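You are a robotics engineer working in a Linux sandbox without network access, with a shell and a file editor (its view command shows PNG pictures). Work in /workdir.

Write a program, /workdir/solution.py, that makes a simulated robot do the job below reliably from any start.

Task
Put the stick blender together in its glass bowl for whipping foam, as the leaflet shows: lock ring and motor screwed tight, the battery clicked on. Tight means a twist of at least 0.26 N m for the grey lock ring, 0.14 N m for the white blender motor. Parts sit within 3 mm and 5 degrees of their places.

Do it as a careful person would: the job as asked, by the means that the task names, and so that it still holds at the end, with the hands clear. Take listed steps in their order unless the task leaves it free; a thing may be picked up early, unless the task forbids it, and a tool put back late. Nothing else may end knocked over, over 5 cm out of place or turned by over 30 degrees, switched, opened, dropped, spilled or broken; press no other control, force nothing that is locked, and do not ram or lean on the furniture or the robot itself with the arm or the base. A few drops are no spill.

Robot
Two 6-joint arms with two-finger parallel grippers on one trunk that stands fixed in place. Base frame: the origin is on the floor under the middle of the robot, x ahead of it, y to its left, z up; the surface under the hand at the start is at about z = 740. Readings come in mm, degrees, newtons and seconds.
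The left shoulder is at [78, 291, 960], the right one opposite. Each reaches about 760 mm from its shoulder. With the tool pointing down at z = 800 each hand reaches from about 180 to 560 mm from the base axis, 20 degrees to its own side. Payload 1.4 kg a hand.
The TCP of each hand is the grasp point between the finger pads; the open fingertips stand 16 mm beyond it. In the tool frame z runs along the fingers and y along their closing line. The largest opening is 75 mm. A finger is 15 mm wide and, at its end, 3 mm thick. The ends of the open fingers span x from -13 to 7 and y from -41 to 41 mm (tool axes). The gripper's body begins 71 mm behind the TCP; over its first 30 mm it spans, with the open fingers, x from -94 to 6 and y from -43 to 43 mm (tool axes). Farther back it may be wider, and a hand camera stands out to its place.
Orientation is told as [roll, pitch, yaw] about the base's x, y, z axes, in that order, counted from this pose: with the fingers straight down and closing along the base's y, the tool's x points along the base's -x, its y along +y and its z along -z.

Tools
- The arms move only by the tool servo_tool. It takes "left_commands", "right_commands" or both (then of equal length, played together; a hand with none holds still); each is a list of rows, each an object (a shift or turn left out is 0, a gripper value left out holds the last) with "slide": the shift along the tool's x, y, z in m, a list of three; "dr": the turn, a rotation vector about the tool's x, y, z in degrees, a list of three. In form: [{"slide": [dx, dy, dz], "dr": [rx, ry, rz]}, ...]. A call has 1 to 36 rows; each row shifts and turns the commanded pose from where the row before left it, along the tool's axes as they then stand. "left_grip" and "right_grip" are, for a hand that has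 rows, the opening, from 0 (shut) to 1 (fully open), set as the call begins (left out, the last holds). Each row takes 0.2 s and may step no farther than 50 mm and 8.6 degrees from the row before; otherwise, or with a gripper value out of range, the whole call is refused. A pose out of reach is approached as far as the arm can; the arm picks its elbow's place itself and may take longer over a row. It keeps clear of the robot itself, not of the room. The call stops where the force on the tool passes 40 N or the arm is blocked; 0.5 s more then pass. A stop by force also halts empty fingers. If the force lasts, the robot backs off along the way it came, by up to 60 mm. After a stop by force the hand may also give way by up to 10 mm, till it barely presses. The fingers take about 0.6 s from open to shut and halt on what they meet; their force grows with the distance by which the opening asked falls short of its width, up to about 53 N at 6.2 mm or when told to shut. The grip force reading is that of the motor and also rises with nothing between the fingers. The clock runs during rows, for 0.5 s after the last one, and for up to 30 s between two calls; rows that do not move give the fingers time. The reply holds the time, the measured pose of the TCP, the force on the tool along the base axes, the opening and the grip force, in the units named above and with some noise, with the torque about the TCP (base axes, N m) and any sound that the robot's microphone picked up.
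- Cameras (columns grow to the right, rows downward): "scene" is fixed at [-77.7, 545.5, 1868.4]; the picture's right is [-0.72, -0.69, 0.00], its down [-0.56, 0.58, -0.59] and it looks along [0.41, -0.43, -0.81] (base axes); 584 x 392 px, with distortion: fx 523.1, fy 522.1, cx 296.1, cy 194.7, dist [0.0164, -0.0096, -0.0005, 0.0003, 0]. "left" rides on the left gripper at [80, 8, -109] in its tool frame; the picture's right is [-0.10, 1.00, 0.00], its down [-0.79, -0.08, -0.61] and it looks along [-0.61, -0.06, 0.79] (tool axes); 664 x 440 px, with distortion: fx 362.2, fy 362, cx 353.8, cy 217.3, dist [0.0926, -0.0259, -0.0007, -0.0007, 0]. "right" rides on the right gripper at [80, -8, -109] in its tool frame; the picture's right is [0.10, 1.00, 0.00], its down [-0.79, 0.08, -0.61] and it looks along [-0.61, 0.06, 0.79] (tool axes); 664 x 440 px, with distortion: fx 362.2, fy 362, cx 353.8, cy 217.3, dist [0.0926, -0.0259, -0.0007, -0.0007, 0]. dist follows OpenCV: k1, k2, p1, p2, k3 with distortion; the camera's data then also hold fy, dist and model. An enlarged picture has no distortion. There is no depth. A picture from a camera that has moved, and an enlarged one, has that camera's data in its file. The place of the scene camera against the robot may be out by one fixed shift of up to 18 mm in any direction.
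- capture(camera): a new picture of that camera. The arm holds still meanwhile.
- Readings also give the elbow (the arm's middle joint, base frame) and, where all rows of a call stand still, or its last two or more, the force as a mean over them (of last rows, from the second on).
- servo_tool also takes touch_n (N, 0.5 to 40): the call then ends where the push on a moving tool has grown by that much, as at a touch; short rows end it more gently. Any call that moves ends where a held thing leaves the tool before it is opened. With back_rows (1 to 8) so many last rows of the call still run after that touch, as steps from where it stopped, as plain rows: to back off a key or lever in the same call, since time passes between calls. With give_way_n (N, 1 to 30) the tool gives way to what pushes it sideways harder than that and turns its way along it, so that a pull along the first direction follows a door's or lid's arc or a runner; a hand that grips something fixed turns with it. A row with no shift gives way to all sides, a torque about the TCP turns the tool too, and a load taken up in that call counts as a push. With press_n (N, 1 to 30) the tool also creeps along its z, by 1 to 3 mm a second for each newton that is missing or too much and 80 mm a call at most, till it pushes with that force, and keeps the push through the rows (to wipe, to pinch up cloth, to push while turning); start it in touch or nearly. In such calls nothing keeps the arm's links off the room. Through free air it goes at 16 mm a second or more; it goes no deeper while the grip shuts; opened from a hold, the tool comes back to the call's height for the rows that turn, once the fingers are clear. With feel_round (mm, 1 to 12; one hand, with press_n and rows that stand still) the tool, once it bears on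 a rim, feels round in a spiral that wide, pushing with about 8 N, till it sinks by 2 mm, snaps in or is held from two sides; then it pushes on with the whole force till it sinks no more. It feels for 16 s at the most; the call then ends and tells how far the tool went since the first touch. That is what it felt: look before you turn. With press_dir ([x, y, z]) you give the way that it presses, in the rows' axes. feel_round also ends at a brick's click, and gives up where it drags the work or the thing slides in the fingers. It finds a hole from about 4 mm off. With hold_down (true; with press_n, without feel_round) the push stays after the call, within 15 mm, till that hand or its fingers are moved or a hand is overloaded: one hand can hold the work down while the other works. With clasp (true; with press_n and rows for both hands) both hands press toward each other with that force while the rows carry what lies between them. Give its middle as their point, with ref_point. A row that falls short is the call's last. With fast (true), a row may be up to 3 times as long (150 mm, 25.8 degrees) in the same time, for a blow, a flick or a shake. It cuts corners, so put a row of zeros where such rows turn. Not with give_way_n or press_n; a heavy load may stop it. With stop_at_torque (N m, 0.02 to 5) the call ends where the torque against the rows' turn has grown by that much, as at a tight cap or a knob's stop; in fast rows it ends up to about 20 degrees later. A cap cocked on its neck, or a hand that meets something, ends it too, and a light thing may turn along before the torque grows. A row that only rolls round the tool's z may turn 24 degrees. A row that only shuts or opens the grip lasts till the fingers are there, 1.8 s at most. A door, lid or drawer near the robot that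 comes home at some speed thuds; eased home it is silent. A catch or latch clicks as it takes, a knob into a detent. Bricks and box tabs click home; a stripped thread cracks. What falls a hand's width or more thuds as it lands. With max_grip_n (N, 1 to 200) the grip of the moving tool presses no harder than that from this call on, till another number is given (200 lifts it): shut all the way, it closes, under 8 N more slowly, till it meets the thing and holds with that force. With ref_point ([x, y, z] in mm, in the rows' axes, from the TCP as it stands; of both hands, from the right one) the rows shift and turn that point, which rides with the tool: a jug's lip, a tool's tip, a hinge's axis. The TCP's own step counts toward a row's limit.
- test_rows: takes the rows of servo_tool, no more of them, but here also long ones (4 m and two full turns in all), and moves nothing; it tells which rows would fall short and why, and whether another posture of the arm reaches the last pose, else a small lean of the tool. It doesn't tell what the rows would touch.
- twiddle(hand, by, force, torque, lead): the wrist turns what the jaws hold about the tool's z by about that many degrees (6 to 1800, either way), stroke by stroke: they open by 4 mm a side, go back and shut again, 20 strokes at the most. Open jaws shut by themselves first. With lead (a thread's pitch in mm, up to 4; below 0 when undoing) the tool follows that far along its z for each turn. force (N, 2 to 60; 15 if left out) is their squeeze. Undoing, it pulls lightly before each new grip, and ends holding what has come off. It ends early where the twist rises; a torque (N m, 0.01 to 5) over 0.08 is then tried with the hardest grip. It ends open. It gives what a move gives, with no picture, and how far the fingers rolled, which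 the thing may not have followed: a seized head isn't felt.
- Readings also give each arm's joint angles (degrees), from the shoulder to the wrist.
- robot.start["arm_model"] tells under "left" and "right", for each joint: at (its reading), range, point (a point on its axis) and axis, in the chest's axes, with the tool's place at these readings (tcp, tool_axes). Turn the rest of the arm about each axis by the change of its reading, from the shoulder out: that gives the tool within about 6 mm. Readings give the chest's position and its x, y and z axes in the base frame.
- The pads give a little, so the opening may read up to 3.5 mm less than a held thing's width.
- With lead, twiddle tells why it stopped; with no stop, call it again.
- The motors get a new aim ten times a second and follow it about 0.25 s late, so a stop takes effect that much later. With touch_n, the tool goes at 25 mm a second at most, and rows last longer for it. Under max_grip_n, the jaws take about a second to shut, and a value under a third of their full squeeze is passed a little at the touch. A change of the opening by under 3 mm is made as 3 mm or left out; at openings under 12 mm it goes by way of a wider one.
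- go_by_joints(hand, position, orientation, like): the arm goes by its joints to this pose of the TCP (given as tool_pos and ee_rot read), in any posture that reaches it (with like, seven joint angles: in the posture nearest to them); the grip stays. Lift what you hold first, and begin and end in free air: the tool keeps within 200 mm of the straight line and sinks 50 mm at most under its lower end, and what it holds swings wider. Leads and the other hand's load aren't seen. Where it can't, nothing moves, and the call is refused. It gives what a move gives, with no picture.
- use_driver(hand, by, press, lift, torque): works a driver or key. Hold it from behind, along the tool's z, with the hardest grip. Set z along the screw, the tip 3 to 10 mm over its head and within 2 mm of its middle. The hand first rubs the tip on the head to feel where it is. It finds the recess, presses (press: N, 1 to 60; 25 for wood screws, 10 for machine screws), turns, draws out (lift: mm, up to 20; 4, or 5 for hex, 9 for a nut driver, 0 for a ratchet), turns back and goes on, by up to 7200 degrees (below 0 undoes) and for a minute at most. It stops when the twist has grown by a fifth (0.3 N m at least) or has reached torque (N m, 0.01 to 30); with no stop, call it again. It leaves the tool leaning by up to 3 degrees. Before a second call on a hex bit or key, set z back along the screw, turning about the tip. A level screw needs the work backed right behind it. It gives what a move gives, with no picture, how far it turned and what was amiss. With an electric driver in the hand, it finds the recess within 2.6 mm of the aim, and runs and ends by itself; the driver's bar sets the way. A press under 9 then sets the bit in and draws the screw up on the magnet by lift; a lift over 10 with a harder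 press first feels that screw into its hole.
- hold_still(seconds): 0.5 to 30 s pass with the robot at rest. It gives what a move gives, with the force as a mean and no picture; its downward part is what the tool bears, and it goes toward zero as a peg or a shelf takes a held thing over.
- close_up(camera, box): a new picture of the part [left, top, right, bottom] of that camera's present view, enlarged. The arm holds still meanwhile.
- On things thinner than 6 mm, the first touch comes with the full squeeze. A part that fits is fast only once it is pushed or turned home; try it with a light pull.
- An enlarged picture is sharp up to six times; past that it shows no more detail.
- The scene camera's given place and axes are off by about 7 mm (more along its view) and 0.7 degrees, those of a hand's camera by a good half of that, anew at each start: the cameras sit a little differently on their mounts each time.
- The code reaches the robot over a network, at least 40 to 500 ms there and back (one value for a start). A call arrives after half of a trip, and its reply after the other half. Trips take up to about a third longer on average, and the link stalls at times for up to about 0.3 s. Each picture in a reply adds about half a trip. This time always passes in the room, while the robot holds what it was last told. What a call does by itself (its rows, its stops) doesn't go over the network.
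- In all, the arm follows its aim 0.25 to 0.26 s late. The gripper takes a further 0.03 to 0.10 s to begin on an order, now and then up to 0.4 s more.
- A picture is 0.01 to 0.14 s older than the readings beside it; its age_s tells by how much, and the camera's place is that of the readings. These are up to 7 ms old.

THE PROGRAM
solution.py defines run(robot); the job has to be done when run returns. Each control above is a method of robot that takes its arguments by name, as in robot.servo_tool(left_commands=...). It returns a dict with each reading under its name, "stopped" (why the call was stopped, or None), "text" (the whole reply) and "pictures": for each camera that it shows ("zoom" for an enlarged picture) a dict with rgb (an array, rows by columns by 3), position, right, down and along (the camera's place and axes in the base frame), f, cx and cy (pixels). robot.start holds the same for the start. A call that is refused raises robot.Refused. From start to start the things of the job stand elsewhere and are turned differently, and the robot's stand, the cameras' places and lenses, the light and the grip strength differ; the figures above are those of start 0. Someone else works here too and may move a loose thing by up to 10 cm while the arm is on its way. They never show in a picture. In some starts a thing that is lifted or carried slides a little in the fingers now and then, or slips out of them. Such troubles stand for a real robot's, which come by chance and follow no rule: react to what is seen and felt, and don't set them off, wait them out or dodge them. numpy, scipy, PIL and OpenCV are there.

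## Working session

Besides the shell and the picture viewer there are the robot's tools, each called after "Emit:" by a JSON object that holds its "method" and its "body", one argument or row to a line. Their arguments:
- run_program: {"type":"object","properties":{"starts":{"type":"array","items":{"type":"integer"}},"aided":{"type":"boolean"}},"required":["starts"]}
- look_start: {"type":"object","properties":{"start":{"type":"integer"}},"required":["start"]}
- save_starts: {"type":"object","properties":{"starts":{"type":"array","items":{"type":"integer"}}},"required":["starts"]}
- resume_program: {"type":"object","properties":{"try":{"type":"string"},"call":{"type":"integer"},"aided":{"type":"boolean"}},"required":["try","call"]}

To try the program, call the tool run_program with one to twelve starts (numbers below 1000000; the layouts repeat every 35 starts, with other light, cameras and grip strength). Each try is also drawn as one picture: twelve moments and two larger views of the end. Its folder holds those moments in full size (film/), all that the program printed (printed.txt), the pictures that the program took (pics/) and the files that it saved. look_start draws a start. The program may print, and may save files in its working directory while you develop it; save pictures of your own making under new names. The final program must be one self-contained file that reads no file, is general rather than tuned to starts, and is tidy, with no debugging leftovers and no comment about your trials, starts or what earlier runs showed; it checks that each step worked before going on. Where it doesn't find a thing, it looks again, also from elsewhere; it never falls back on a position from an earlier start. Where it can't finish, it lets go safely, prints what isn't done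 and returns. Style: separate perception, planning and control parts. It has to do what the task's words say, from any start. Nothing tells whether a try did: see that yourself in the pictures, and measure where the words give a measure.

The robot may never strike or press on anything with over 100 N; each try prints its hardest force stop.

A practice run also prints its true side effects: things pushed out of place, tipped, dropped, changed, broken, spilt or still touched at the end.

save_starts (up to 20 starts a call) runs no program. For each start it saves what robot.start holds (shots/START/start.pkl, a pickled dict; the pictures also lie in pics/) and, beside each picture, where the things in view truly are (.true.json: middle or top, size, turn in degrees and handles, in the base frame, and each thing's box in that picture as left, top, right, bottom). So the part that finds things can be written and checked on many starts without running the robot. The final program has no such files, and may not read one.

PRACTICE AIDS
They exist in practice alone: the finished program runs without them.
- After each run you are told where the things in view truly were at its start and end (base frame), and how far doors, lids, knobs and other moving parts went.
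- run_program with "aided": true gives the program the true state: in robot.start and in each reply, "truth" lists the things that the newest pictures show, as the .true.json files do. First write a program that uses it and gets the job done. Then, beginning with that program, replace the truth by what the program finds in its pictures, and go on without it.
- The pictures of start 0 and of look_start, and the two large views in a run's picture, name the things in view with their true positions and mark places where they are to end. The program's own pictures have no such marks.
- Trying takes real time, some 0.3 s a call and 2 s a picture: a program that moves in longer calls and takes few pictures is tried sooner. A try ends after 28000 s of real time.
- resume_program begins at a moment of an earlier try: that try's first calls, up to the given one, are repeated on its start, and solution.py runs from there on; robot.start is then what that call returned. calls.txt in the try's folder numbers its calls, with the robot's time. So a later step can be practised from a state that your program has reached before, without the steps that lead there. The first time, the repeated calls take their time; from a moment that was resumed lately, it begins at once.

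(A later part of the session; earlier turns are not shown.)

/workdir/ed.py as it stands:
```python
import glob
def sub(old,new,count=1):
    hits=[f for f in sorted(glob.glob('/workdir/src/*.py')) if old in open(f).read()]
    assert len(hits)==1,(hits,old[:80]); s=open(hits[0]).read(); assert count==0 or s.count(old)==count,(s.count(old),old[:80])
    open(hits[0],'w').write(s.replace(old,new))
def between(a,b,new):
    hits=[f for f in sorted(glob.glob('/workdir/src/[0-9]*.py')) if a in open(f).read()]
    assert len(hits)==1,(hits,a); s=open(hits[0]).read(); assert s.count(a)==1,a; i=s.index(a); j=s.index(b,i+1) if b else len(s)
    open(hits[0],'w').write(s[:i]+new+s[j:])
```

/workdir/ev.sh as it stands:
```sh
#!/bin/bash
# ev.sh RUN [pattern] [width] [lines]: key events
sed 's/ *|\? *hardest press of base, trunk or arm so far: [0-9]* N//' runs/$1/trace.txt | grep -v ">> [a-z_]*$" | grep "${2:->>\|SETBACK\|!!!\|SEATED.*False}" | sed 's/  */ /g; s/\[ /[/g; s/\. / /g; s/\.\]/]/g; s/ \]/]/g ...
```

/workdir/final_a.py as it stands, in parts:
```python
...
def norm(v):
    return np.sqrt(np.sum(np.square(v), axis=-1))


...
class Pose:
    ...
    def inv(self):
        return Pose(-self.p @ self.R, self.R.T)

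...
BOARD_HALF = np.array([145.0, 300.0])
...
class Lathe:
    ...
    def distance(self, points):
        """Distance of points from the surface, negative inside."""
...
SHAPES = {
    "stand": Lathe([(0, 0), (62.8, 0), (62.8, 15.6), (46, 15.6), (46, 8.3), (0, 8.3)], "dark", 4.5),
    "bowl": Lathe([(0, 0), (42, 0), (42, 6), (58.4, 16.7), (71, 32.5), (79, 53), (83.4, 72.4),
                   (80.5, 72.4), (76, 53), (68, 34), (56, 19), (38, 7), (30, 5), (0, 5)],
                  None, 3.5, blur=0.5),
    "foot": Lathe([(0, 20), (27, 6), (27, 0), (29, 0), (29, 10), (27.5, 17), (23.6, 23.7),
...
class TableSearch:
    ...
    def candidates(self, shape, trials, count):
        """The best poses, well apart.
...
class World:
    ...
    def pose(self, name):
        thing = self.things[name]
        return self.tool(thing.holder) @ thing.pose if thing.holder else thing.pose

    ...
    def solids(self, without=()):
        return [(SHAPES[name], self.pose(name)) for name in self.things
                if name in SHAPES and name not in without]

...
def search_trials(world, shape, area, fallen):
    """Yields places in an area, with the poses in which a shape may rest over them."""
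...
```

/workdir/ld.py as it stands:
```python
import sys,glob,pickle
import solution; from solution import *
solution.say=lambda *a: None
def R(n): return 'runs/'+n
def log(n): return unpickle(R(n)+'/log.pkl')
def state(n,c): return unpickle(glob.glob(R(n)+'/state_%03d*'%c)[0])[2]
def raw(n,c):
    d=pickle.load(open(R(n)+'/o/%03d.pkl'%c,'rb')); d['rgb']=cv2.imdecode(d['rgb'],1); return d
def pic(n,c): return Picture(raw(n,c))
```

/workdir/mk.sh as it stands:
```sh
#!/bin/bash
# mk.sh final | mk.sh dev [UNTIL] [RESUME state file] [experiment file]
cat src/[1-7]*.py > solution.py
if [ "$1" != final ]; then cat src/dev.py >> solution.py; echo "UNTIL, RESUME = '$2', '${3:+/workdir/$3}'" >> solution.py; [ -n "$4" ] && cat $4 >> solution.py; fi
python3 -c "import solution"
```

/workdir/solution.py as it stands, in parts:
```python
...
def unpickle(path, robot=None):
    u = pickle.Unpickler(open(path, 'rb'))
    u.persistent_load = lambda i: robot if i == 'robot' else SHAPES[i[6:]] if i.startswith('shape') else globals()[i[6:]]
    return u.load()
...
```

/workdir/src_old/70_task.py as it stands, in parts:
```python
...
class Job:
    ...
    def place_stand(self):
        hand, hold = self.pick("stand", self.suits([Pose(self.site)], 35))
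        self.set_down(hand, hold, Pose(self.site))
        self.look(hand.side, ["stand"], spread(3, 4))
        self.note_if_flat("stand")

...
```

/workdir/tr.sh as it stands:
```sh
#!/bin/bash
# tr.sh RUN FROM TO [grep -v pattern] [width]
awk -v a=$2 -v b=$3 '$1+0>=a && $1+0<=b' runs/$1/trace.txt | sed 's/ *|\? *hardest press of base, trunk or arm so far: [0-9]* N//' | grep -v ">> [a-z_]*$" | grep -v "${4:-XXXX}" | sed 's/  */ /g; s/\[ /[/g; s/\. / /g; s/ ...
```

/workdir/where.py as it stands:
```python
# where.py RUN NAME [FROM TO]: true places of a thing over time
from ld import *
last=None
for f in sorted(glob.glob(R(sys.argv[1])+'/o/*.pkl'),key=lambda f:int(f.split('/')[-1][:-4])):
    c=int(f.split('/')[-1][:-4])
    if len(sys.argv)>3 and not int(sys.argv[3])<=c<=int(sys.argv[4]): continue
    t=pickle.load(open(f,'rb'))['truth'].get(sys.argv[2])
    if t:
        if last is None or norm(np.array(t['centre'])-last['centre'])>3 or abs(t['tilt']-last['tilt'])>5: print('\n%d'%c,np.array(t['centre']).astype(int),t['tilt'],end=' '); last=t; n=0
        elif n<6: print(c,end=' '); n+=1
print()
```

Emit:
{"method": "run_program", "body": {
  "starts": [124,125,126,127,128,129,130,131,132,133,134,135],
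  "aided": true
}}

```text
start 124: the program ran to its end; ended at 1118 s after 566 calls; force stops 0; side effects: none; picture: runs/039_start124/film.png
truly, at the start (base frame, mm): bowl stand middle [600.0, -46.0, 756.0], turned 160.0 degrees; small glass bowl middle [587.0, 134.0, 784.0], turned -91.0 degrees; white blender foot middle [450.0, 21.0, 814.0], turned -74.0 degrees; clear splash lid middle [569.0, -251.0, 762.0], turned -90.0 degrees; teal shaft bush middle [439.0, 123.0, 757.0], turned -161.0 degrees; black drive coupling middle [461.0, -47.0, 760.0], turned -162.0 degrees; grey lock ring middle [389.0, 226.0, 757.0], turned 135.0 degrees; white blender motor middle [263.0, -124.0, 764.0], turned -19.0 degrees; teal battery pack middle [369.0, -291.0, 767.0], turned 76.0 degrees; green parts board middle [523.0, -56.0, 744.0], turned -90.0 degrees; teal t-shirt middle [511.0, 493.0, 772.0], its own corners (two of the hem, then the upper outer ends) [[515.0, 414.0, 741.0], [507.0, 486.0, 741.0], [609.0, 542.0, 741.0], [434.0, 438.0, 741.0]], the middle of its top edge [534.0, 577.0, 745.0], 20% lying open
truly, at the end (base frame, mm): small glass bowl middle [292.0, -41.0, 785.0], turned -146.0 degrees; white blender foot middle [292.0, -42.0, 819.0], turned 134.0 degrees; clear splash lid middle [292.0, -42.0, 828.0], turned 154.0 degrees; grey lock ring middle [292.0, -42.0, 840.0], turned 57.0 degrees; white blender motor middle [292.0, -42.0, 925.0], turned -96.0 degrees; teal battery pack middle [292.0, -42.0, 992.0], turned 126.0 degrees; teal t-shirt middle [511.0, 493.0, 772.0], its own corners (two of the hem, then the upper outer ends) [[515.0, 414.0, 741.0], [507.0, 486.0, 741.0], [609.0, 542.0, 741.0], [434.0,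 438.0, 741.0]], the middle of its top edge [534.0, 577.0, 745.0], 20% lying open
psta 108; mbow 134; mfoo 176; mlid 208; mbus 263; mrin 303; The ring is tight at 0.50 N m.
srin 395 0.50@16; mcou 422; mmot 469; The motor is tight at 0.33 N m.
smot 521 0.33@25; The battery has clicked on.
mbat 559;

start 125: the program ran to its end; ended at 1159 s after 527 calls; force stops 0; side effects: none; picture: runs/039_start125/film.png
truly, at the start (base frame, mm): bowl stand middle [722.0, -23.0, 756.0], turned 90.0 degrees; small glass bowl middle [684.0, 147.0, 784.0], turned -91.0 degrees; white blender foot middle [404.0, -14.0, 763.0], turned 66.0 degrees; clear splash lid middle [678.0, -243.0, 762.0], turned -91.0 degrees; teal shaft bush middle [484.0, 124.0, 754.0], turned -146.0 degrees; black drive coupling middle [492.0, -277.0, 760.0], turned -27.0 degrees; grey lock ring middle [512.0, 308.0, 750.0], turned -4.0 degrees; white blender motor middle [515.0, -131.0, 772.0], turned -55.0 degrees; teal battery pack middle [504.0, -206.0, 769.0], turned 168.0 degrees; green parts board middle [636.0, -47.0, 744.0], turned -91.0 degrees
truly, at the end (base frame, mm): bowl stand middle [295.0, -40.0, 748.0], turned 140.0 degrees; small glass bowl middle [295.0, -39.0, 785.0], turned 152.0 degrees; white blender foot middle [295.0, -40.0, 819.0], turned -130.0 degrees; clear splash lid middle [295.0, -40.0, 828.0], turned -145.0 degrees; teal shaft bush middle [295.0, -40.0, 837.0], turned 27.0 degrees; grey lock ring middle [295.0, -40.0, 840.0], turned -175.0 degrees; white blender motor middle [295.0, -40.0, 925.0], turned -118.0 degrees; teal battery pack middle [296.0, -40.0, 992.0], turned -143.0 degrees
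[51 foot slipped out of hand] Trying again: the foot slipped out of the hand.
psta 113; mbow 140; mfoo 169; mlid 200; mbus 240; mrin 279; The ring is tight at 0.46 N m.
srin 368 0.46@15; mcou 395; mmot 429; The motor is tight at 0.34 N m.
smot 484 0.34@26; The battery has clicked on.
mbat 520;

start 126: the program ran to its end; ended at 1772 s after 706 calls; force stops 0; side effects: none; picture: runs/039_start126/film.png
truly, at the start (base frame, mm): bowl stand middle [635.0, 44.0, 756.0], turned 11.0 degrees; small glass bowl middle [625.0, 215.0, 784.0], turned -90.0 degrees; white blender foot middle [476.0, -20.0, 814.0], turned -17.0 degrees; clear splash lid middle [625.0, -175.0, 762.0], turned -90.0 degrees; teal shaft bush middle [457.0, 235.0, 757.0], turned 28.0 degrees; black drive coupling middle [507.0, -229.0, 760.0], turned 109.0 degrees; grey lock ring middle [479.0, 343.0, 754.0], turned 17.0 degrees; white blender motor middle [316.0, 81.0, 764.0], turned 7.0 degrees; teal battery pack middle [483.0, -155.0, 769.0], turned -90.0 degrees; green parts board middle [580.0, 20.0, 744.0], turned -90.0 degrees; teal t-shirt middle [560.0, 593.0, 772.0], its own corners (two of the hem, then the upper outer ends) [[565.0, 514.0, 741.0], [557.0, 586.0, 741.0], [659.0, 643.0, 741.0], [484.0, 538.0, 741.0]], the middle of its top edge [583.0, 677.0, 745.0], 20% lying open
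truly, at the end (base frame, mm): small glass bowl middle [293.0, -38.0, 785.0], turned -133.0 degrees; white blender foot middle [293.0, -39.0, 819.0], turned 37.0 degrees; clear splash lid middle [293.0, -39.0, 828.0], turned 78.0 degrees; grey lock ring middle [293.0, -39.0, 840.0], turned 10.0 degrees; white blender motor middle [293.0, -39.0, 925.0], turned 39.0 degrees; teal battery pack middle [293.0, -39.0, 992.0], turned -50.0 degrees; teal t-shirt middle [560.0, 593.0, 772.0], its own corners (two of the hem, then the upper outer ends) [[565.0, 514.0, 741.0], [557.0, 586.0, 741.0], [659.0, 643.0, 741.0], [484.0, 538.0, 741.0]], the middle of its top edge [583.0, 677.0, 745.0], 20% lying open
[95 stand slipped out of hand] Trying again: the stand slipped out of the hand.
[151 fingers missed stand] Trying again: the fingers missed the stand.
psta 225; mbow 256; mfoo 287; mlid 323; mbus 362; mrin 400; The ring is tight at 0.40 N m.
srin 501 0.40@12; mcou 526; mmot 561; The motor is tight at 0.30 N m.
smot 621 0.30@26; [623 battery is not where it was] Trying again: the battery is not where it was.
The battery has clicked on.
mbat 698;

start 127: the program ran to its end; ended at 1238 s after 553 calls; force stops 0; side effects: none; picture: runs/039_start127/film.png
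truly, at the start (base frame, mm): bowl stand middle [600.0, -93.0, 756.0], turned -73.0 degrees; small glass bowl middle [616.0, 94.0, 784.0], turned 89.0 degrees; white blender foot middle [465.0, 5.0, 814.0], turned 2.0 degrees; clear splash lid middle [635.0, -282.0, 762.0], turned -87.0 degrees; teal shaft bush middle [461.0, 98.0, 757.0], turned 61.0 degrees; black drive coupling middle [414.0, -219.0, 748.0], turned 87.0 degrees; grey lock ring middle [478.0, 227.0, 756.0], turned 38.0 degrees; white blender motor middle [344.0, -141.0, 764.0], turned 151.0 degrees; teal battery pack middle [421.0, -318.0, 768.0], turned 123.0 degrees; green parts board middle [578.0, -82.0, 744.0], turned -91.0 degrees
truly, at the end (base frame, mm): bowl stand middle [264.0, 12.0, 748.0], turned 57.0 degrees; small glass bowl middle [264.0, 12.0, 785.0], turned 11.0 degrees; white blender foot middle [263.0, 13.0, 819.0], turned 21.0 degrees; clear splash lid middle [263.0, 13.0, 828.0], turned 59.0 degrees; grey lock ring middle [263.0, 13.0, 840.0], turned -24.0 degrees; white blender motor middle [263.0, 13.0, 925.0], turned -15.0 degrees; teal battery pack middle [262.0, 13.0, 993.0], turned -174.0 degrees; teal t-shirt middle [561.0, 493.0, 772.0], its own corners (two of the hem, then the upper outer ends) [[565.0, 414.0, 741.0], [557.0, 486.0, 741.0], [659.0, 542.0, 741.0], [484.0, 438.0, 741.0]], the middle of its top edge [584.0, 577.0, 745.0], 20% lying open
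[40 stand is not where it was] Trying again: the stand is not where it was.
psta 102; mbow 131; mfoo 170; mlid 206; mbus 246; mrin 289; The ring is tight at 0.44 N m.
srin 393 0.44@14; mcou 421; mmot 455; The motor is tight at 0.29 N m.
smot 505 0.29@24; The battery has clicked on.
mbat 545;

start 128: the program ran to its end; ended at 1203 s after 558 calls; force stops 0; side effects: none; picture: runs/039_start128/film.png
truly, at the start (base frame, mm): bowl stand middle [619.0, -77.0, 756.0], turned 170.0 degrees; small glass bowl middle [625.0, 115.0, 784.0], turned -90.0 degrees; white blender foot middle [356.0, -96.0, 763.0], turned -95.0 degrees; clear splash lid middle [625.0, -275.0, 762.0], turned -90.0 degrees; teal shaft bush middle [456.0, 102.0, 757.0], turned -20.0 degrees; black drive coupling middle [453.0, -319.0, 760.0], turned 114.0 degrees; grey lock ring middle [363.0, 204.0, 750.0], turned -22.0 degrees; white blender motor middle [490.0, -175.0, 802.0], turned -90.0 degrees; teal battery pack middle [461.0, -256.0, 769.0], turned -148.0 degrees; green parts board middle [580.0, -80.0, 744.0], turned -90.0 degrees
truly, at the end (base frame, mm): bowl stand middle [292.0, -42.0, 748.0], turned -132.0 degrees; small glass bowl middle [292.0, -43.0, 785.0], turned -169.0 degrees; white blender foot middle [290.0, -44.0, 819.0], turned -134.0 degrees; clear splash lid middle [291.0, -44.0, 828.0], turned -74.0 degrees; grey lock ring middle [291.0, -44.0, 840.0], turned 179.0 degrees; white blender motor middle [290.0, -44.0, 925.0], turned -110.0 degrees; teal battery pack middle [291.0, -44.0, 992.0], turned -48.0 degrees; teal t-shirt middle [561.0, 493.0, 772.0], its own corners (two of the hem, then the upper outer ends) [[565.0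, 414.0, 741.0], [557.0, 486.0, 741.0], [659.0, 542.0, 741.0], [484.0, 438.0, 741.0]], the middle of its top edge [584.0, 577.0, 745.0], 20% lying open
psta 111; mbow 138; mfoo 168; mlid 202; mbus 257; mrin 303; The ring is tight at 0.40 N m.
srin 391 0.40@12; mcou 419; mmot 455; The motor is tight at 0.23 N m.
smot 512 0.23@25; The battery has clicked on.
mbat 550;

start 129: the program ran to its end; ended at 2085 s after 726 calls; force stops 0; side effects: none; picture: runs/039_start129/film.png
truly, at the start (base frame, mm): bowl stand middle [593.0, -96.0, 756.0], turned -91.0 degrees; small glass bowl middle [625.0, 115.0, 784.0], turned -90.0 degrees; white blender foot middle [403.0, 38.0, 806.0], turned 41.0 degrees; clear splash lid middle [625.0, -275.0, 762.0], turned -90.0 degrees; teal shaft bush middle [480.0, 121.0, 757.0], turned 95.0 degrees; black drive coupling middle [412.0, -283.0, 748.0], turned 90.0 degrees; grey lock ring middle [410.0, 281.0, 750.0], turned 167.0 degrees; white blender motor middle [457.0, -136.0, 772.0], turned 64.0 degrees; teal battery pack middle [483.0, -255.0, 769.0], turned -90.0 degrees; green parts board middle [580.0, -80.0, 744.0], turned -90.0 degrees
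truly, at the end (base frame, mm): bowl stand middle [272.0, -52.0, 748.0], turned 32.0 degrees; small glass bowl middle [272.0, -51.0, 785.0], turned 149.0 degrees; white blender foot middle [271.0, -52.0, 819.0], turned -21.0 degrees; clear splash lid middle [271.0, -52.0, 828.0], turned -116.0 degrees; grey lock ring middle [271.0, -52.0, 840.0], turned 88.0 degrees; white blender motor middle [271.0, -52.0, 925.0], turned -98.0 degrees; teal battery pack middle [271.0, -51.0, 992.0], turned 11.0 degrees; teal t-shirt middle [561.0, 493.0, 772.0], its own corners (two of the hem, then the upper outer ends) [[565.0, 414.0, 741.0], [557.0, 486.0, 741.0], [659.0, 542.0, 741.0], [484.0, 438.0, 741.0]], the middle of its top edge [584.0, 577.0, 745.0], 20% lying open
psta 57; mbow 90; [105 foot slipped out of hand] Trying again: the foot slipped out of the hand.
[167 foot is nowhere to be seen] Trying again: the foot is nowhere to be seen.
mfoo 304; mlid 341; mbus 379; mrin 417; The ring is tight at 0.39 N m.
srin 506 0.39@14; [508 coupling is not where it was] Trying again: the coupling is not where it was.
mcou 593; mmot 626; The motor is tight at 0.26 N m.
smot 681 0.26@24; The battery has clicked on.
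mbat 718;

start 130: the program ran to its end; ended at 1276 s after 599 calls; force stops 0; side effects: none; picture: runs/039_start130/film.png
truly, at the start (base frame, mm): bowl stand middle [570.0, -30.0, 756.0], turned -62.0 degrees; small glass bowl middle [575.0, 165.0, 784.0], turned -90.0 degrees; white blender foot middle [303.0, 79.0, 763.0], turned -98.0 degrees; clear splash lid middle [575.0, -225.0, 762.0], turned -90.0 degrees; teal shaft bush middle [379.0, 155.0, 755.0], turned 54.0 degrees; black drive coupling middle [447.0, -215.0, 760.0], turned -178.0 degrees; grey lock ring middle [398.0, 246.0, 758.0], turned 80.0 degrees; white blender motor middle [430.0, -27.0, 772.0], turned -25.0 degrees; teal battery pack middle [366.0, -217.0, 765.0], turned -168.0 degrees; green parts board middle [530.0, -30.0, 744.0], turned -90.0 degrees
truly, at the end (base frame, mm): bowl stand middle [265.0, -20.0, 748.0], turned 56.0 degrees; small glass bowl middle [265.0, -19.0, 785.0], turned -165.0 degrees; white blender foot middle [264.0, -20.0, 819.0], turned -144.0 degrees; clear splash lid middle [265.0, -20.0, 828.0], turned 113.0 degrees; grey lock ring middle [265.0, -20.0, 840.0], turned -150.0 degrees; white blender motor middle [264.0, -20.0, 925.0], turned 79.0 degrees; teal battery pack middle [264.0, -20.0, 993.0], turned -120.0 degrees; teal t-shirt middle [511.0, 543.0, 772.0], its own corners (two of the hem, then the upper outer ends) [[515.0, 464.0, 741.0], [507.0, 536.0, 741.0], [609.0, 592.0, 741.0], [434.0, 488.0, 741.0]], the middle of its top edge [534.0, 627.0, 745.0], 20% lying open
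psta 106; mbow 132; [144 foot slipped out of hand] Trying again: the foot slipped out of the hand.
mfoo 225; mlid 259; mbus 302; mrin 339; The ring is tight at 0.55 N m.
srin 433 0.55@15; mcou 461; mmot 497; The motor is tight at 0.30 N m.
smot 553 0.30@25; The battery has clicked on.
mbat 591;

start 131: the program ran to its end; ended at 974 s after 479 calls; force stops 0; side effects: none; picture: runs/039_start131/film.png
truly, at the start (base frame, mm): bowl stand middle [667.0, 37.0, 756.0], turned 10.0 degrees; small glass bowl middle [625.0, 215.0, 784.0], turned -90.0 degrees; white blender foot middle [357.0, 182.0, 763.0], turned -114.0 degrees; clear splash lid middle [625.0, -175.0, 762.0], turned -90.0 degrees; teal shaft bush middle [443.0, 221.0, 757.0], turned 145.0 degrees; black drive coupling middle [502.0, -178.0, 760.0], turned -112.0 degrees; grey lock ring middle [403.0, 371.0, 750.0], turned -24.0 degrees; white blender motor middle [462.0, 25.0, 772.0], turned -24.0 degrees; teal battery pack middle [494.0, -295.0, 766.0], turned 17.0 degrees; green parts board middle [580.0, 20.0, 744.0], turned -90.0 degrees
truly, at the end (base frame, mm): bowl stand middle [292.0, -35.0, 748.0], turned -51.0 degrees; small glass bowl middle [293.0, -36.0, 785.0], turned 173.0 degrees; white blender foot middle [293.0, -37.0, 819.0], turned -157.0 degrees; clear splash lid middle [293.0, -37.0, 828.0], turned -81.0 degrees; grey lock ring middle [293.0, -37.0, 840.0], turned -153.0 degrees; white blender motor middle [293.0, -37.0, 925.0], turned -160.0 degrees; teal battery pack middle [293.0, -37.0, 992.0], turned 158.0 degrees; teal t-shirt middle [560.0, 593.0, 772.0], its own corners (two of the hem, then the upper outer ends) [[565.0, 514.0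, 741.0], [557.0, 586.0, 741.0], [659.0, 643.0, 741.0], [484.0, 538.0, 741.0]], the middle of its top edge [583.0, 677.0, 745.0], 20% lying open
psta 59; mbow 85; mfoo 118; mlid 151; mbus 192; mrin 233; The ring is tight at 0.47 N m.
srin 326 0.47@14; mcou 353; mmot 386; The motor is tight at 0.26 N m.
smot 438 0.26@25; The battery has clicked on.
mbat 471;

start 132: the program ran to its end; ended at 1545 s after 682 calls; force stops 0; side effects: none; picture: runs/039_start132/film.png
truly, at the start (base frame, mm): bowl stand middle [577.0, -41.0, 756.0], turned -112.0 degrees; small glass bowl middle [577.0, 153.0, 784.0], turned -93.0 degrees; white blender foot middle [303.0, -49.0, 763.0], turned -96.0 degrees; clear splash lid middle [559.0, -237.0, 762.0], turned -93.0 degrees; teal shaft bush middle [434.0, 139.0, 757.0], turned -93.0 degrees; black drive coupling middle [443.0, -259.0, 760.0], turned -39.0 degrees; grey lock ring middle [445.0, 266.0, 758.0], turned -176.0 degrees; white blender motor middle [369.0, 73.0, 770.0], turned 167.0 degrees; teal battery pack middle [418.0, -211.0, 769.0], turned -93.0 degrees; green parts board middle [523.0, -40.0, 744.0], turned -93.0 degrees
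truly, at the end (base frame, mm): bowl stand middle [293.0, -39.0, 748.0], turned -12.0 degrees; small glass bowl middle [293.0, -39.0, 785.0], turned -153.0 degrees; white blender foot middle [293.0, -40.0, 819.0], turned 20.0 degrees; clear splash lid middle [293.0, -40.0, 828.0], turned 152.0 degrees; white blender motor middle [293.0, -40.0, 925.0], turned -52.0 degrees; teal battery pack middle [293.0, -40.0, 992.0], turned -142.0 degrees; teal t-shirt middle [510.0, 543.0, 772.0], its own corners (two of the hem, then the upper outer ends) [[515.0, 464.0, 741.0], [507.0, 536.0, 741.0], [609.0, 593.0, 741.0], [434.0, 488.0, 741.0]], the middle of its top edge [533.0, 627.0, 745.0], 20% lying open
[189 stand is not where it was] Trying again: the stand is not where it was.
psta 251; mbow 282; mfoo 320; mlid 352; mbus 394; mrin 432; The ring is tight at 0.42 N m.
srin 525 0.42@14; mcou 555; mmot 586; The motor is tight at 0.35 N m.
smot 641 0.35@27; The battery has clicked on.
mbat 674;

start 133: the program ran to its end; ended at 1227 s after 581 calls; force stops 0; side effects: none; picture: runs/039_start133/film.png
truly, at the start (base frame, mm): bowl stand middle [528.0, -6.0, 756.0], turned -93.0 degrees; small glass bowl middle [578.0, 187.0, 784.0], turned -93.0 degrees; white blender foot middle [385.0, -23.0, 814.0], turned -14.0 degrees; clear splash lid middle [559.0, -203.0, 762.0], turned -93.0 degrees; teal shaft bush middle [428.0, 198.0, 757.0], turned 122.0 degrees; black drive coupling middle [436.0, -235.0, 760.0], turned -180.0 degrees; grey lock ring middle [442.0, 315.0, 755.0], turned 51.0 degrees; white blender motor middle [409.0, 79.0, 772.0], turned -51.0 degrees; teal battery pack middle [418.0, -176.0, 769.0], turned -93.0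 degrees; green parts board middle [523.0, -6.0, 744.0], turned -93.0 degrees
truly, at the end (base frame, mm): bowl stand middle [295.0, -41.0, 748.0], turned -2.0 degrees; small glass bowl middle [295.0, -40.0, 785.0], turned -165.0 degrees; white blender foot middle [296.0, -41.0, 819.0], turned -83.0 degrees; clear splash lid middle [296.0, -41.0, 828.0], turned 1.0 degrees; grey lock ring middle [296.0, -41.0, 840.0], turned -169.0 degrees; white blender motor middle [296.0, -41.0, 925.0], turned 169.0 degrees; teal battery pack middle [296.0, -41.0, 992.0], turned -113.0 degrees; teal t-shirt middle [511.0, 543.0, 772.0], its own corners (two of the hem, then the upper outer ends) [[515.0, 464.0, 741.0], [507.0, 536.0, 741.0], [609.0, 592.0, 741.0], [434.0, 488.0, 741.0]], the middle of its top edge [534.0, 627.0, 745.0], 20% lying open
psta 105; mbow 132; mfoo 172; mlid 208; mbus 252; mrin 290; The ring is tight at 0.42 N m.
srin 377 0.42@15; [379 coupling is not where it was] Trying again: the coupling is not where it was.
mcou 450; mmot 489; The motor is tight at 0.26 N m.
smot 539 0.26@25; The battery has clicked on.
mbat 573;

start 134: the program ran to its end; ended at 3320 s after 1143 calls; force stops 0; side effects: none; picture: runs/039_start134/film.png
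truly, at the start (base frame, mm): bowl stand middle [605.0, -125.0, 756.0], turned -85.0 degrees; small glass bowl middle [575.0, 65.0, 784.0], turned -90.0 degrees; white blender foot middle [388.0, -50.0, 814.0], turned 176.0 degrees; clear splash lid middle [575.0, -325.0, 762.0], turned -90.0 degrees; teal shaft bush middle [450.0, 51.0, 757.0], turned -90.0 degrees; black drive coupling middle [361.0, -292.0, 748.0], turned -80.0 degrees; grey lock ring middle [384.0, 174.0, 755.0], turned -35.0 degrees; white blender motor middle [386.0, -186.0, 772.0], turned -90.0 degrees; teal battery pack middle [432.0, -445.0, 766.0], turned 148.0 degrees; teal t-shirt middle [511.0, 443.0, 772.0], its own corners (two of the hem, then the upper outer ends) [[515.0, 364.0, 741.0], [507.0, 436.0, 741.0], [609.0, 492.0, 741.0], [434.0, 388.0, 741.0]], the middle of its top edge [534.0, 527.0, 745.0], 20% lying open; green parts board middle [530.0, -130.0, 744.0], turned -90.0 degrees
truly, at the end (base frame, mm): bowl stand middle [287.0, -42.0, 748.0], turned 28.0 degrees; small glass bowl middle [288.0, -42.0, 785.0], turned -31.0 degrees; white blender foot middle [289.0, -43.0, 819.0], turned 170.0 degrees; clear splash lid middle [288.0, -43.0, 828.0], turned 8.0 degrees; grey lock ring middle [288.0, -43.0, 840.0], turned -111.0 degrees; white blender motor middle [289.0, -43.0, 925.0], turned -159.0 degrees; teal battery pack middle [669.0, -772.0, 761.0], turned -164.0 degrees; teal t-shirt middle [511.0, 443.0, 772.0], its own corners (two of the hem, then the upper outer ends) [[515.0, 364.0, 741.0], [507.0, 436.0, 741.0], [609.0, 492.0, 741.0], [434.0, 388.0, 741.0]], the middle of its top edge [534.0, 527.0, 745.0], 20% lying open
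psta 104; mbow 129; mfoo 160; [170 lid slipped out of hand] Trying again: the lid slipped out of the hand.
mlid 251; mbus 292; mrin 344; The ring is tight at 0.54 N m.
srin 436 0.54@16; mcou 466; mmot 505; The motor is tight at 0.32 N m.
smot 559 0.32@25; [570 battery slipped out of hand] Trying again: the battery slipped out of the hand.
[626 battery is nowhere to be seen] Trying again: the battery is nowhere to be seen.
[675 battery is nowhere to be seen] Trying again: the battery is nowhere to be seen.
[726 battery is nowhere to be seen] Trying again: the battery is nowhere to be seen.
[776 battery is nowhere to be seen] Trying again: the battery is nowhere to be seen.
[827 battery is nowhere to be seen] Trying again: the battery is nowhere to be seen.
[878 battery is nowhere to be seen] Trying again: the battery is nowhere to be seen.
[949 sweep] [949 no hand can get at battery] Trying again: no hand can get at the battery.
[1000 battery is nowhere to be seen] Trying again: the battery is nowhere to be seen.
[1049 battery is nowhere to be seen] Trying again: the battery is nowhere to be seen.
[1098 battery is nowhere to be seen] Trying again: the battery is nowhere to be seen.
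[1143 battery is nowhere to be seen] GAVE UP the battery is nowhere to be seen
Not done: mount the battery

start 135: the program ran to its end; ended at 1287 s after 542 calls; force stops 0; side effects: none; picture: runs/039_start135/film.png
truly, at the start (base frame, mm): bowl stand middle [614.0, 25.0, 756.0], turned -158.0 degrees; small glass bowl middle [625.0, 215.0, 784.0], turned -90.0 degrees; white blender foot middle [398.0, 80.0, 806.0], turned 111.0 degrees; clear splash lid middle [625.0, -175.0, 762.0], turned -90.0 degrees; teal shaft bush middle [447.0, 197.0, 757.0], turned 74.0 degrees; black drive coupling middle [415.0, -158.0, 748.0], turned 75.0 degrees; grey lock ring middle [375.0, 359.0, 750.0], turned 112.0 degrees; white blender motor middle [465.0, -73.0, 772.0], turned -109.0 degrees; teal battery pack middle [468.0, -291.0, 767.0], turned -56.0 degrees; green parts board middle [580.0, 20.0, 744.0], turned -90.0 degrees
truly, at the end (base frame, mm): bowl stand middle [299.0, -37.0, 748.0], turned -106.0 degrees; small glass bowl middle [298.0, -37.0, 785.0], turned 166.0 degrees; white blender foot middle [298.0, -38.0, 819.0], turned 12.0 degrees; clear splash lid middle [298.0, -38.0, 828.0], turned -130.0 degrees; grey lock ring middle [298.0, -38.0, 840.0], turned -69.0 degrees; white blender motor middle [298.0, -38.0, 925.0], turned -120.0 degrees; teal battery pack middle [298.0, -38.0, 992.0], turned 83.0 degrees; teal t-shirt middle [561.0, 593.0, 772.0], its own corners (two of the hem, then the upper outer ends) [[565.0, 514.0, 741.0], [557.0, 586.0, 741.0], [659.0, 642.0, 741.0], [484.0, 538.0, 741.0]], the middle of its top edge [584.0, 677.0, 745.0], 20% lying open
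[54 stand slipped out of hand] Trying again: the stand slipped out of the hand.
psta 96; mbow 132; mfoo 167; mlid 205; mbus 245; mrin 282; The ring is tight at 0.45 N m.
srin 368 0.45@14; mcou 413; mmot 444; The motor is tight at 0.27 N m.
smot 498 0.27@24; The battery has clicked on.
mbat 534;
```

```bash
cd /workdir; ./tr.sh 039_start134 559 572 '' 150; python3 where.py 039_start134 battery 565 700 | head -20; ./ev.sh 039_start134 'FIND batt\|SWEEP' 150 30
```

```text
559 r park.travel 33 [236 -418 1009] miss [-1.2 -0.5 -0.6 -0.1 0.3 0] F [0 1 -1] Mz -0.04 w 74.6
559 SEATED motor True [1.2 0.2 1.1] true [0 0 106] 0
559 STEP mount_battery
559 plan battery right 16 24 merit 31.7 [-24 40 97 39 -8 66] to [288.8 -42.5 975.1] 1.2s
560 r take.travel 18 [430 -445 820] miss [-0.2 -1.7 -1.2 -0.2 0.2 0] F [-2 1 1] Mz 0.03 w 74.6
561 see r battery ok 0.89 /1.00 moved [1.6 -0.8 0.5] 1.3 err [0 -1.3 -1.6] tilt 13.9/14
562 r take.move 4 [431 -446 800] miss [-0.6 -0.7 -0.5 0.1 0.1 -0.2] F [0 0 2] Mz 0.07 w 67.7
563 see r battery ok 0.87 /1.00 moved [0 0.2 0] 0.1 err [-0.1 -1.1 -1.6] tilt 13.9/14
564 r reach.move 1 [431 -446 792] miss [-1.1 -0.4 -0.7 0.2 0.2 -0.3] F [0 1 1] Mz 0.02 w 67.7
565 r reach.move 3 [432 -446 777] miss [0.1 0.2 0.8 -0.1 -0.1 -0.2] F [0 1 2] Mz -0.01 w 67.7
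566 r take.grip 1 [433 -447 777] miss [0.7 0 0.2 -0.2 0.1 -0.2] F [-1 0 1] Mz 0.03 w 45.8
567 r lift.move 3 [432 -448 789] miss [0.2 -1.6 0.4 -0.3 0.1 -0.3] F [0 1 -3] Mz 0.00 w 45.8
568 r lift.move 5 [433 -445 822] miss [0.9 -1.9 0.2 -0.3 0.1 -0.1] F [2 -1 -2] Mz 0.01 w 45.8
569 see r battery ok 0.78 /0.77 moved [0 0 1.1] 0.4 err [1 -1.2 -0.1] tilt 13.3/14
570 >> servo_tool heard: thud, thud | stopped in row 14 (right hand): the held thing left the tool; the commanded pose is now the measured one
570 SETBACK the battery slipped out of the hand
570 r carry_over.travel 43 [447 -455 1034] miss [0 0 0 0 0 0] F [1 -1 -0] Mz 0.01 w 0.0
570 STEP recover
572 r withdraw.relax 1 [447 -454 1033] miss [-0.4 1.2 -1.5 0.1 0.2 0.1] F [2 -1 1] Mz 0.00 w 0.0

569 [ 432 -444  810] 14 
576 [ 669 -772  761] 0 578 580 585 589 592 595 
37 FIND battery 0.54 [430.4 -445.6 763.9] tilt 15 true [432, -445, 766] 14 4s
581 FIND battery None true [669, -772, 761] 0 3s
626 FIND battery None true [669, -772, 761] 0 24s
633 FIND battery None true [669, -772, 761] 0 3s
675 FIND battery None true [669, -772, 761] 0 23s
682 FIND battery None true [669, -772, 761] 0 3s
726 FIND battery None true [669, -772, 761] 0 23s
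733 FIND battery None true [669, -772, 761] 0 3s
776 FIND battery None true [669, -772, 761] 0 23s
783 FIND battery None true [669, -772, 761] 0 3s
827 FIND battery None true [669, -772, 761] 0 22s
834 FIND battery None true [669, -772, 761] 0 3s
878 FIND battery None true [669, -772, 761] 0 23s
885 FIND battery None true [669, -772, 761] 0 3s
927 FIND battery 0.34 [576.8 443.9 769.2] tilt 44 true [669, -772, 761] 0 !!! 22s
949 SWEEP battery
956 FIND battery None true [669, -772, 761] 0 3s
1000 FIND battery None true [669, -772, 761] 0 21s
1007 FIND battery None true [669, -772, 761] 0 3s
1049 FIND battery None true [669, -772, 761] 0 22s
1056 FIND battery None true [669, -772, 761] 0 3s
1098 FIND battery None true [669, -772, 761] 0 23s
1103 FIND battery None true [669, -772, 761] 0 2s
1143 FIND battery None true [669, -772, 761] 0 22s
```

View /workdir/runs/039_start134/film.png

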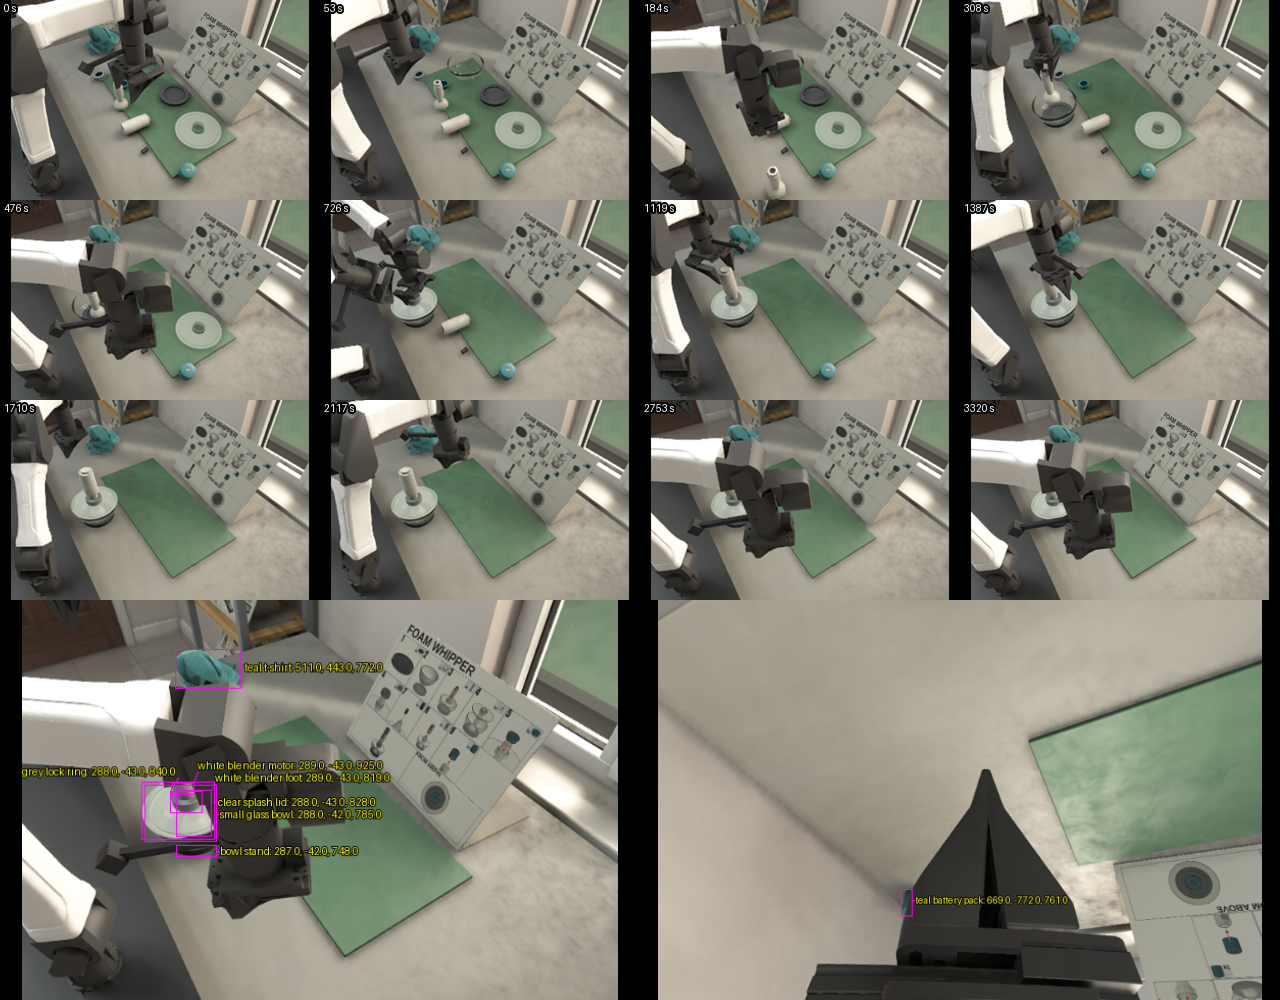

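```bash
cd /workdir; sed -n '/^def search_in/,$p' src/40_world.py; ./ev.sh 039_start129 'FIND foot\|SWEEP\|plan foot\|SETBACK' 150 20; ./tr.sh 039_start126 138 152 '' 150
```

```text
def search_in(world, shots):
    """A search in overview pictures, whose cameras are placed by all that is known by now."""
    for side, picture, reading in shots:
        tool = world.tool(side, reading)
        picture.pose, picture.hands = world.camera(side, tool), [(tool, 0.0)]
    return TableSearch([picture for _, picture, _ in shots])


def find_thing(world, search, name, area, fallen=True, least=0.33):
    """Searches an area for a thing, and enters it in the world if it scores at least that.

    One that may have fallen is sought in more poses. The leaflet behind the board is left out, as
    it shows likenesses of the parts.
    """
    shape, others = SHAPES[name], world.solids()
    area = np.minimum(area, [world.pose("board").p[0] + BOARD_HALF[0] - 20, np.inf])
    poses = [pose for pose in search.candidates(shape, search_trials(world, shape, area, fallen), 30)
             if all(np.mean(other.distance(place.inv() @ pose @ shape.skin) < 1) < 0.25
                    for other, place in others)][:20 if fallen else 10]
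    if fallen and name in JOINTS and JOINTS[name].base in world.things:
        poses += [world.seat(name).shifted(UP * height)
                  for height in np.arange(0, JOINTS[name].gates[0].height + 5, 6)]
    lean = 1.5 if shape.is_wide and not fallen else 8.0
    fits = [search.verify(shape, pose, lean, others) for pose in poses]
    best = max(filter(None, fits), key=lambda fit: fit.score + 0.03 * fit.pose.axis[2], default=None)
    if best is None or best.score < least:
        return None
    pose = right_way_round(world, shape, best.pose) if name == "coupling" else best.pose
    world.put(name, pose, spread(2.5, min(lean, 4.0)))
    return best


def find_clutter(world, search):
    """Places near the board where every picture shows something coloured that isn't a part."""
    places = table_places(world, range(230, 720, 15), range(-650, 651, 15))
    places = places[(world.board_distance(places) > 25) & (free_room(world, places) > 35)]
    places = places[places[:, 0] < world.pose("board").p[0] + BOARD_HALF[0]]
    seen, odd = np.zeros((2, len(places)), int)
    for picture in search.pictures:
        green, blue = (picture.sample(hue, picture.project(places)) for hue in picture.hues())
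        shown = picture.shows(places, world.solids())
        seen += shown
        odd += shown & (np.hypot(green, blue / 2) > 0.2)
    return places[(odd == seen) & (seen > 1)]

38 FIND foot 0.51 [406.8 38.6 803.9] tilt 0 true [403, 38, 806] 0 21s
90 plan foot right 92 0 merit 34.5 [39 51 62 67 0 99] to [276.8 -50.7 751.6] 2.5s
105 SETBACK the foot slipped out of the hand
125 FIND foot None true [273, -54, 801] 100 15s
167 FIND foot None true [273, -54, 801] 100 110s
167 SETBACK the foot is nowhere to be seen
181 FIND foot None true [273, -54, 801] 100 15s
223 FIND foot 0.38 [279.5 -49.6 786.1] tilt 113 true [273, -54, 801] 100 !!! 116s
251 plan foot None 2.0s
251 plan foot right 92 0 merit 34.5 [-12 10 126 44 0 -12] to [275.7 -50.5 751.4] 1.3s
251 plan foot left 92 12 merit 33.5 [15 -5 140 33 -3 15] to [275.7 -50.5 751.4] 1.3s
251 plan foot right 92 0 merit 34.5 [-19 28 100 51 0 -19] to [275.7 -50.5 751.4] 1.4s
251 plan foot left 92 12 merit 33.5 [27 13 121 36 -5 26] to [275.7 -50.5 751.4] 1.3s
251 plan foot left 92 12 merit 33.5 [-20 -4 139 33 4 -20] to [275.7 -50.5 751.4] 1.8s
251 plan foot right 92 0 merit 34.5 [-32 14 121 45 0 -32] to [275.7 -50.5 751.4] 1.3s
251 plan foot right 92 0 merit 34.5 [-17 51 61 67 0 -17] to [275.7 -50.5 751.4] 1.3s
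251 plan foot right 92 0 merit 34.5 [8 13 122 45 0 8] to [275.7 -50.5 751.4] 1.6s
251 plan foot left 92 12 merit 33.5 [-25 16 116 37 5 -25] to [275.7 -50.5 751.4] 1.9s
251 plan foot left 92 24 merit 32.5 [-2 45 73 38 1 -2] to [275.7 -50.5 751.4] 0.8s
251 plan foot None 2.5s
138 see l stand ok 0.63,0.63,0.63 /0.86 moved [-1.1 2.1 -1.1] 0.7 err [1.7 1.2 0.6] tilt 0.4/0
139 l take.move 4 [606 95 800] miss [0.4 3.2 1.8 1 -0.1 0.5] F [0 0 1] Mz -0.01 w 38.2
140 see l stand ok 0.65,0.65 /0.94 moved [-0.1 -0.2 -0] 0.0 err [1.4 1 -0.3] tilt 0.0/0
141 l reach.move 1 [608 98 794] miss [0.6 5.3 3.6 1.6 -0.4 0.3] F [-6 3 6] Mz 0.03 w 38.2
142 l settle.peck 4 [607 96 792] miss [0.4 4.2 1.7 1.5 -0.2 -0.2] F [-1 1 6] Mz 0.03 w 38.2
143 l settle.peck 4 [608 94 790] miss [1.3 1.9 0.3 0.7 0.2 -0.3] F [-5 2 6] Mz 0.02 w 38.2
144 l settle.peck 4 [608 93 788] miss [0.4 0.3 -2.2 0.6 -0.3 -0.3] F [2 1 3] Mz -0.03 w 38.2
145 l reach.move 3 [612 94 780] miss [1.8 0.1 5.3 0.9 -0.5 -0.2] F [-3 4 6] Mz 0.01 w 38.5
146 l settle.peck 4 [614 95 779] miss [3.9 1.2 4.3 0.6 -1 -0.3] F [-3 2 10] Mz 0.00 w 38.6
147 l settle.peck 4 [615 95 778] miss [4.6 1.2 4 0.8 -1.4 -0.2] F [-4 4 12] Mz -0.03 w 38.6
148 l settle.peck 4 [613 94 778] miss [2.9 0.9 3.9 0.5 -0.6 -0.2] F [-3 3 13] Mz -0.03 w 38.6
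149 l settle.peck 4 [614 95 778] miss [3.4 1 3.9 0.7 -1.1 0] F [-3 2 12] Mz 0.00 w 38.6
150 l take.grip 1 [614 95 778] miss [3.5 1 3.9 0.7 -1.1 0] F [-3 3 11] Mz -0.05 w 38.6
151 l take.move 5 [594 86 807] miss [-6.9 -4.5 -11.2 -1.1 1.7 0.1] F [3 -1 0] Mz -0.03 w 38.0
151 SETBACK the fingers missed the stand
151 STEP recover
152 l withdraw.relax 1 [590 83 803] miss [-3.4 -2.6 -4.5 -0.5 0.6 0] F [2 0 3] Mz -0.04 w 38.2
```

```bash
cd /workdir && python3 - <<'E'
from ed import *
sub('''    One that may have fallen is sought in more poses. The leaflet behind the board is left out, as
    it shows likenesses of the parts.
    """
    shape, others = SHAPES[name], world.solids()
    area = np.minimum(area, [world.pose("board").p[0] + BOARD_HALF[0] - 20, np.inf])
    poses = [pose for pose in search.candidates(shape, search_trials(world, shape, area, fallen), 30)
             if all(np.mean(other.distance(place.inv() @ pose @ shape.skin) < 1) < 0.25
                    for other, place in others)][:20 if fallen else 10]
''','''    One that may have fallen is sought in more poses. Clutter and the leaflet behind the board are
    left out, as they show likenesses of the parts.
    """
    def is_free(pose):
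        return (all(norm((world.clutter - pose @ shape.middle)[:, :2]) > 20)
                and all(np.mean(other.distance(place.inv() @ pose @ shape.skin) < 1) < 0.25
                        for other, place in others))

    shape, others = SHAPES[name], world.solids()
    area = np.minimum(area, [world.pose("board").p[0] + BOARD_HALF[0] - 20, np.inf])
    poses = search.candidates(shape, search_trials(world, shape, area, fallen), 30)
    poses = list(filter(is_free, poses))[:20 if fallen else 10]
''')
E
./mk.sh dev; cat > t_clut.py <<'E'
from ld import *
import os
for r in sorted(glob.glob('runs/03[0-59]_*')):
    f=sorted(glob.glob(r+'/state_*place_stand.pkl'))
    if not f: continue
    try: w=unpickle(f[0])[2].world
    except Exception as e: print(r,e); continue
    c=w.clutter; stray=c[c[:,1]<w.pose('board').p[1]+400]
    print(r[5:].replace('start',''),len(c),*([len(stray),stray[:3,:2].round().tolist()] if len(stray) else []),end='; ')
E
python3 t_clut.py; cp final_a.py solution.py
```

```text
030_22 135; 030_37 99; 030_39 68; 030_41 110; 030_42 139; 030_43 139; 030_44 100; 030_45 103; 030_46 84; 030_47 49; 030_49 39; 030_50 149; 031_44 99; 031_49 39; 031_51 103; 031_52 133; 031_53 94; 031_54 130; 031_55 110; 031_56 48; 031_59 135; 031_60 94; 031_61 71; 032_55 109; 032_58 139; 032_62 89; 032_63 100; 032_64 138; 032_65 77; 032_66 135; 032_67 141; 032_68 136; 032_69 19; 032_70 64; 032_71 137; 033_62 91; 033_72 107; 033_73 68; 033_74 91; 033_75 81; 033_83 123; 035_100 54; 035_101 139; 035_102 133; 035_103 138; 035_104 29; 035_105 40; 035_106 136; 035_107 108; 035_108 46; 035_109 53; 035_110 69; 035_111 105; 039_124 136; 039_125 120; 039_126 26; 039_127 129; 039_128 140; 039_129 133; 039_130 89; 039_131 93; 039_132 108; 039_133 93; 039_134 139; 039_135 52; 
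```

```bash
cd /workdir && ./mk.sh final && cp solution.py final_b.py && rm -rf src_040 && cp -r src src_040; awk 'length>104' solution.py | wc -l; grep -n "open(\|pickle\|truth\|imwrite\|print(" solution.py; diff final_a.py final_b.py | grep -c '^[<>]'
```

```text
0
2433:                print(f"The {name} has clicked on." if world.snapped else f"The {name} is flush.")
2528:        print(f"The {name} is tight at {twist:.2f} N m.")
2562:                print(f"Trying again: {setback}.")
2570:            print("Not done:", ", ".join(f"{action} the {name}" for action, name in self.todo))
2578:        print(f"Giving up: {setback}.")
29
```

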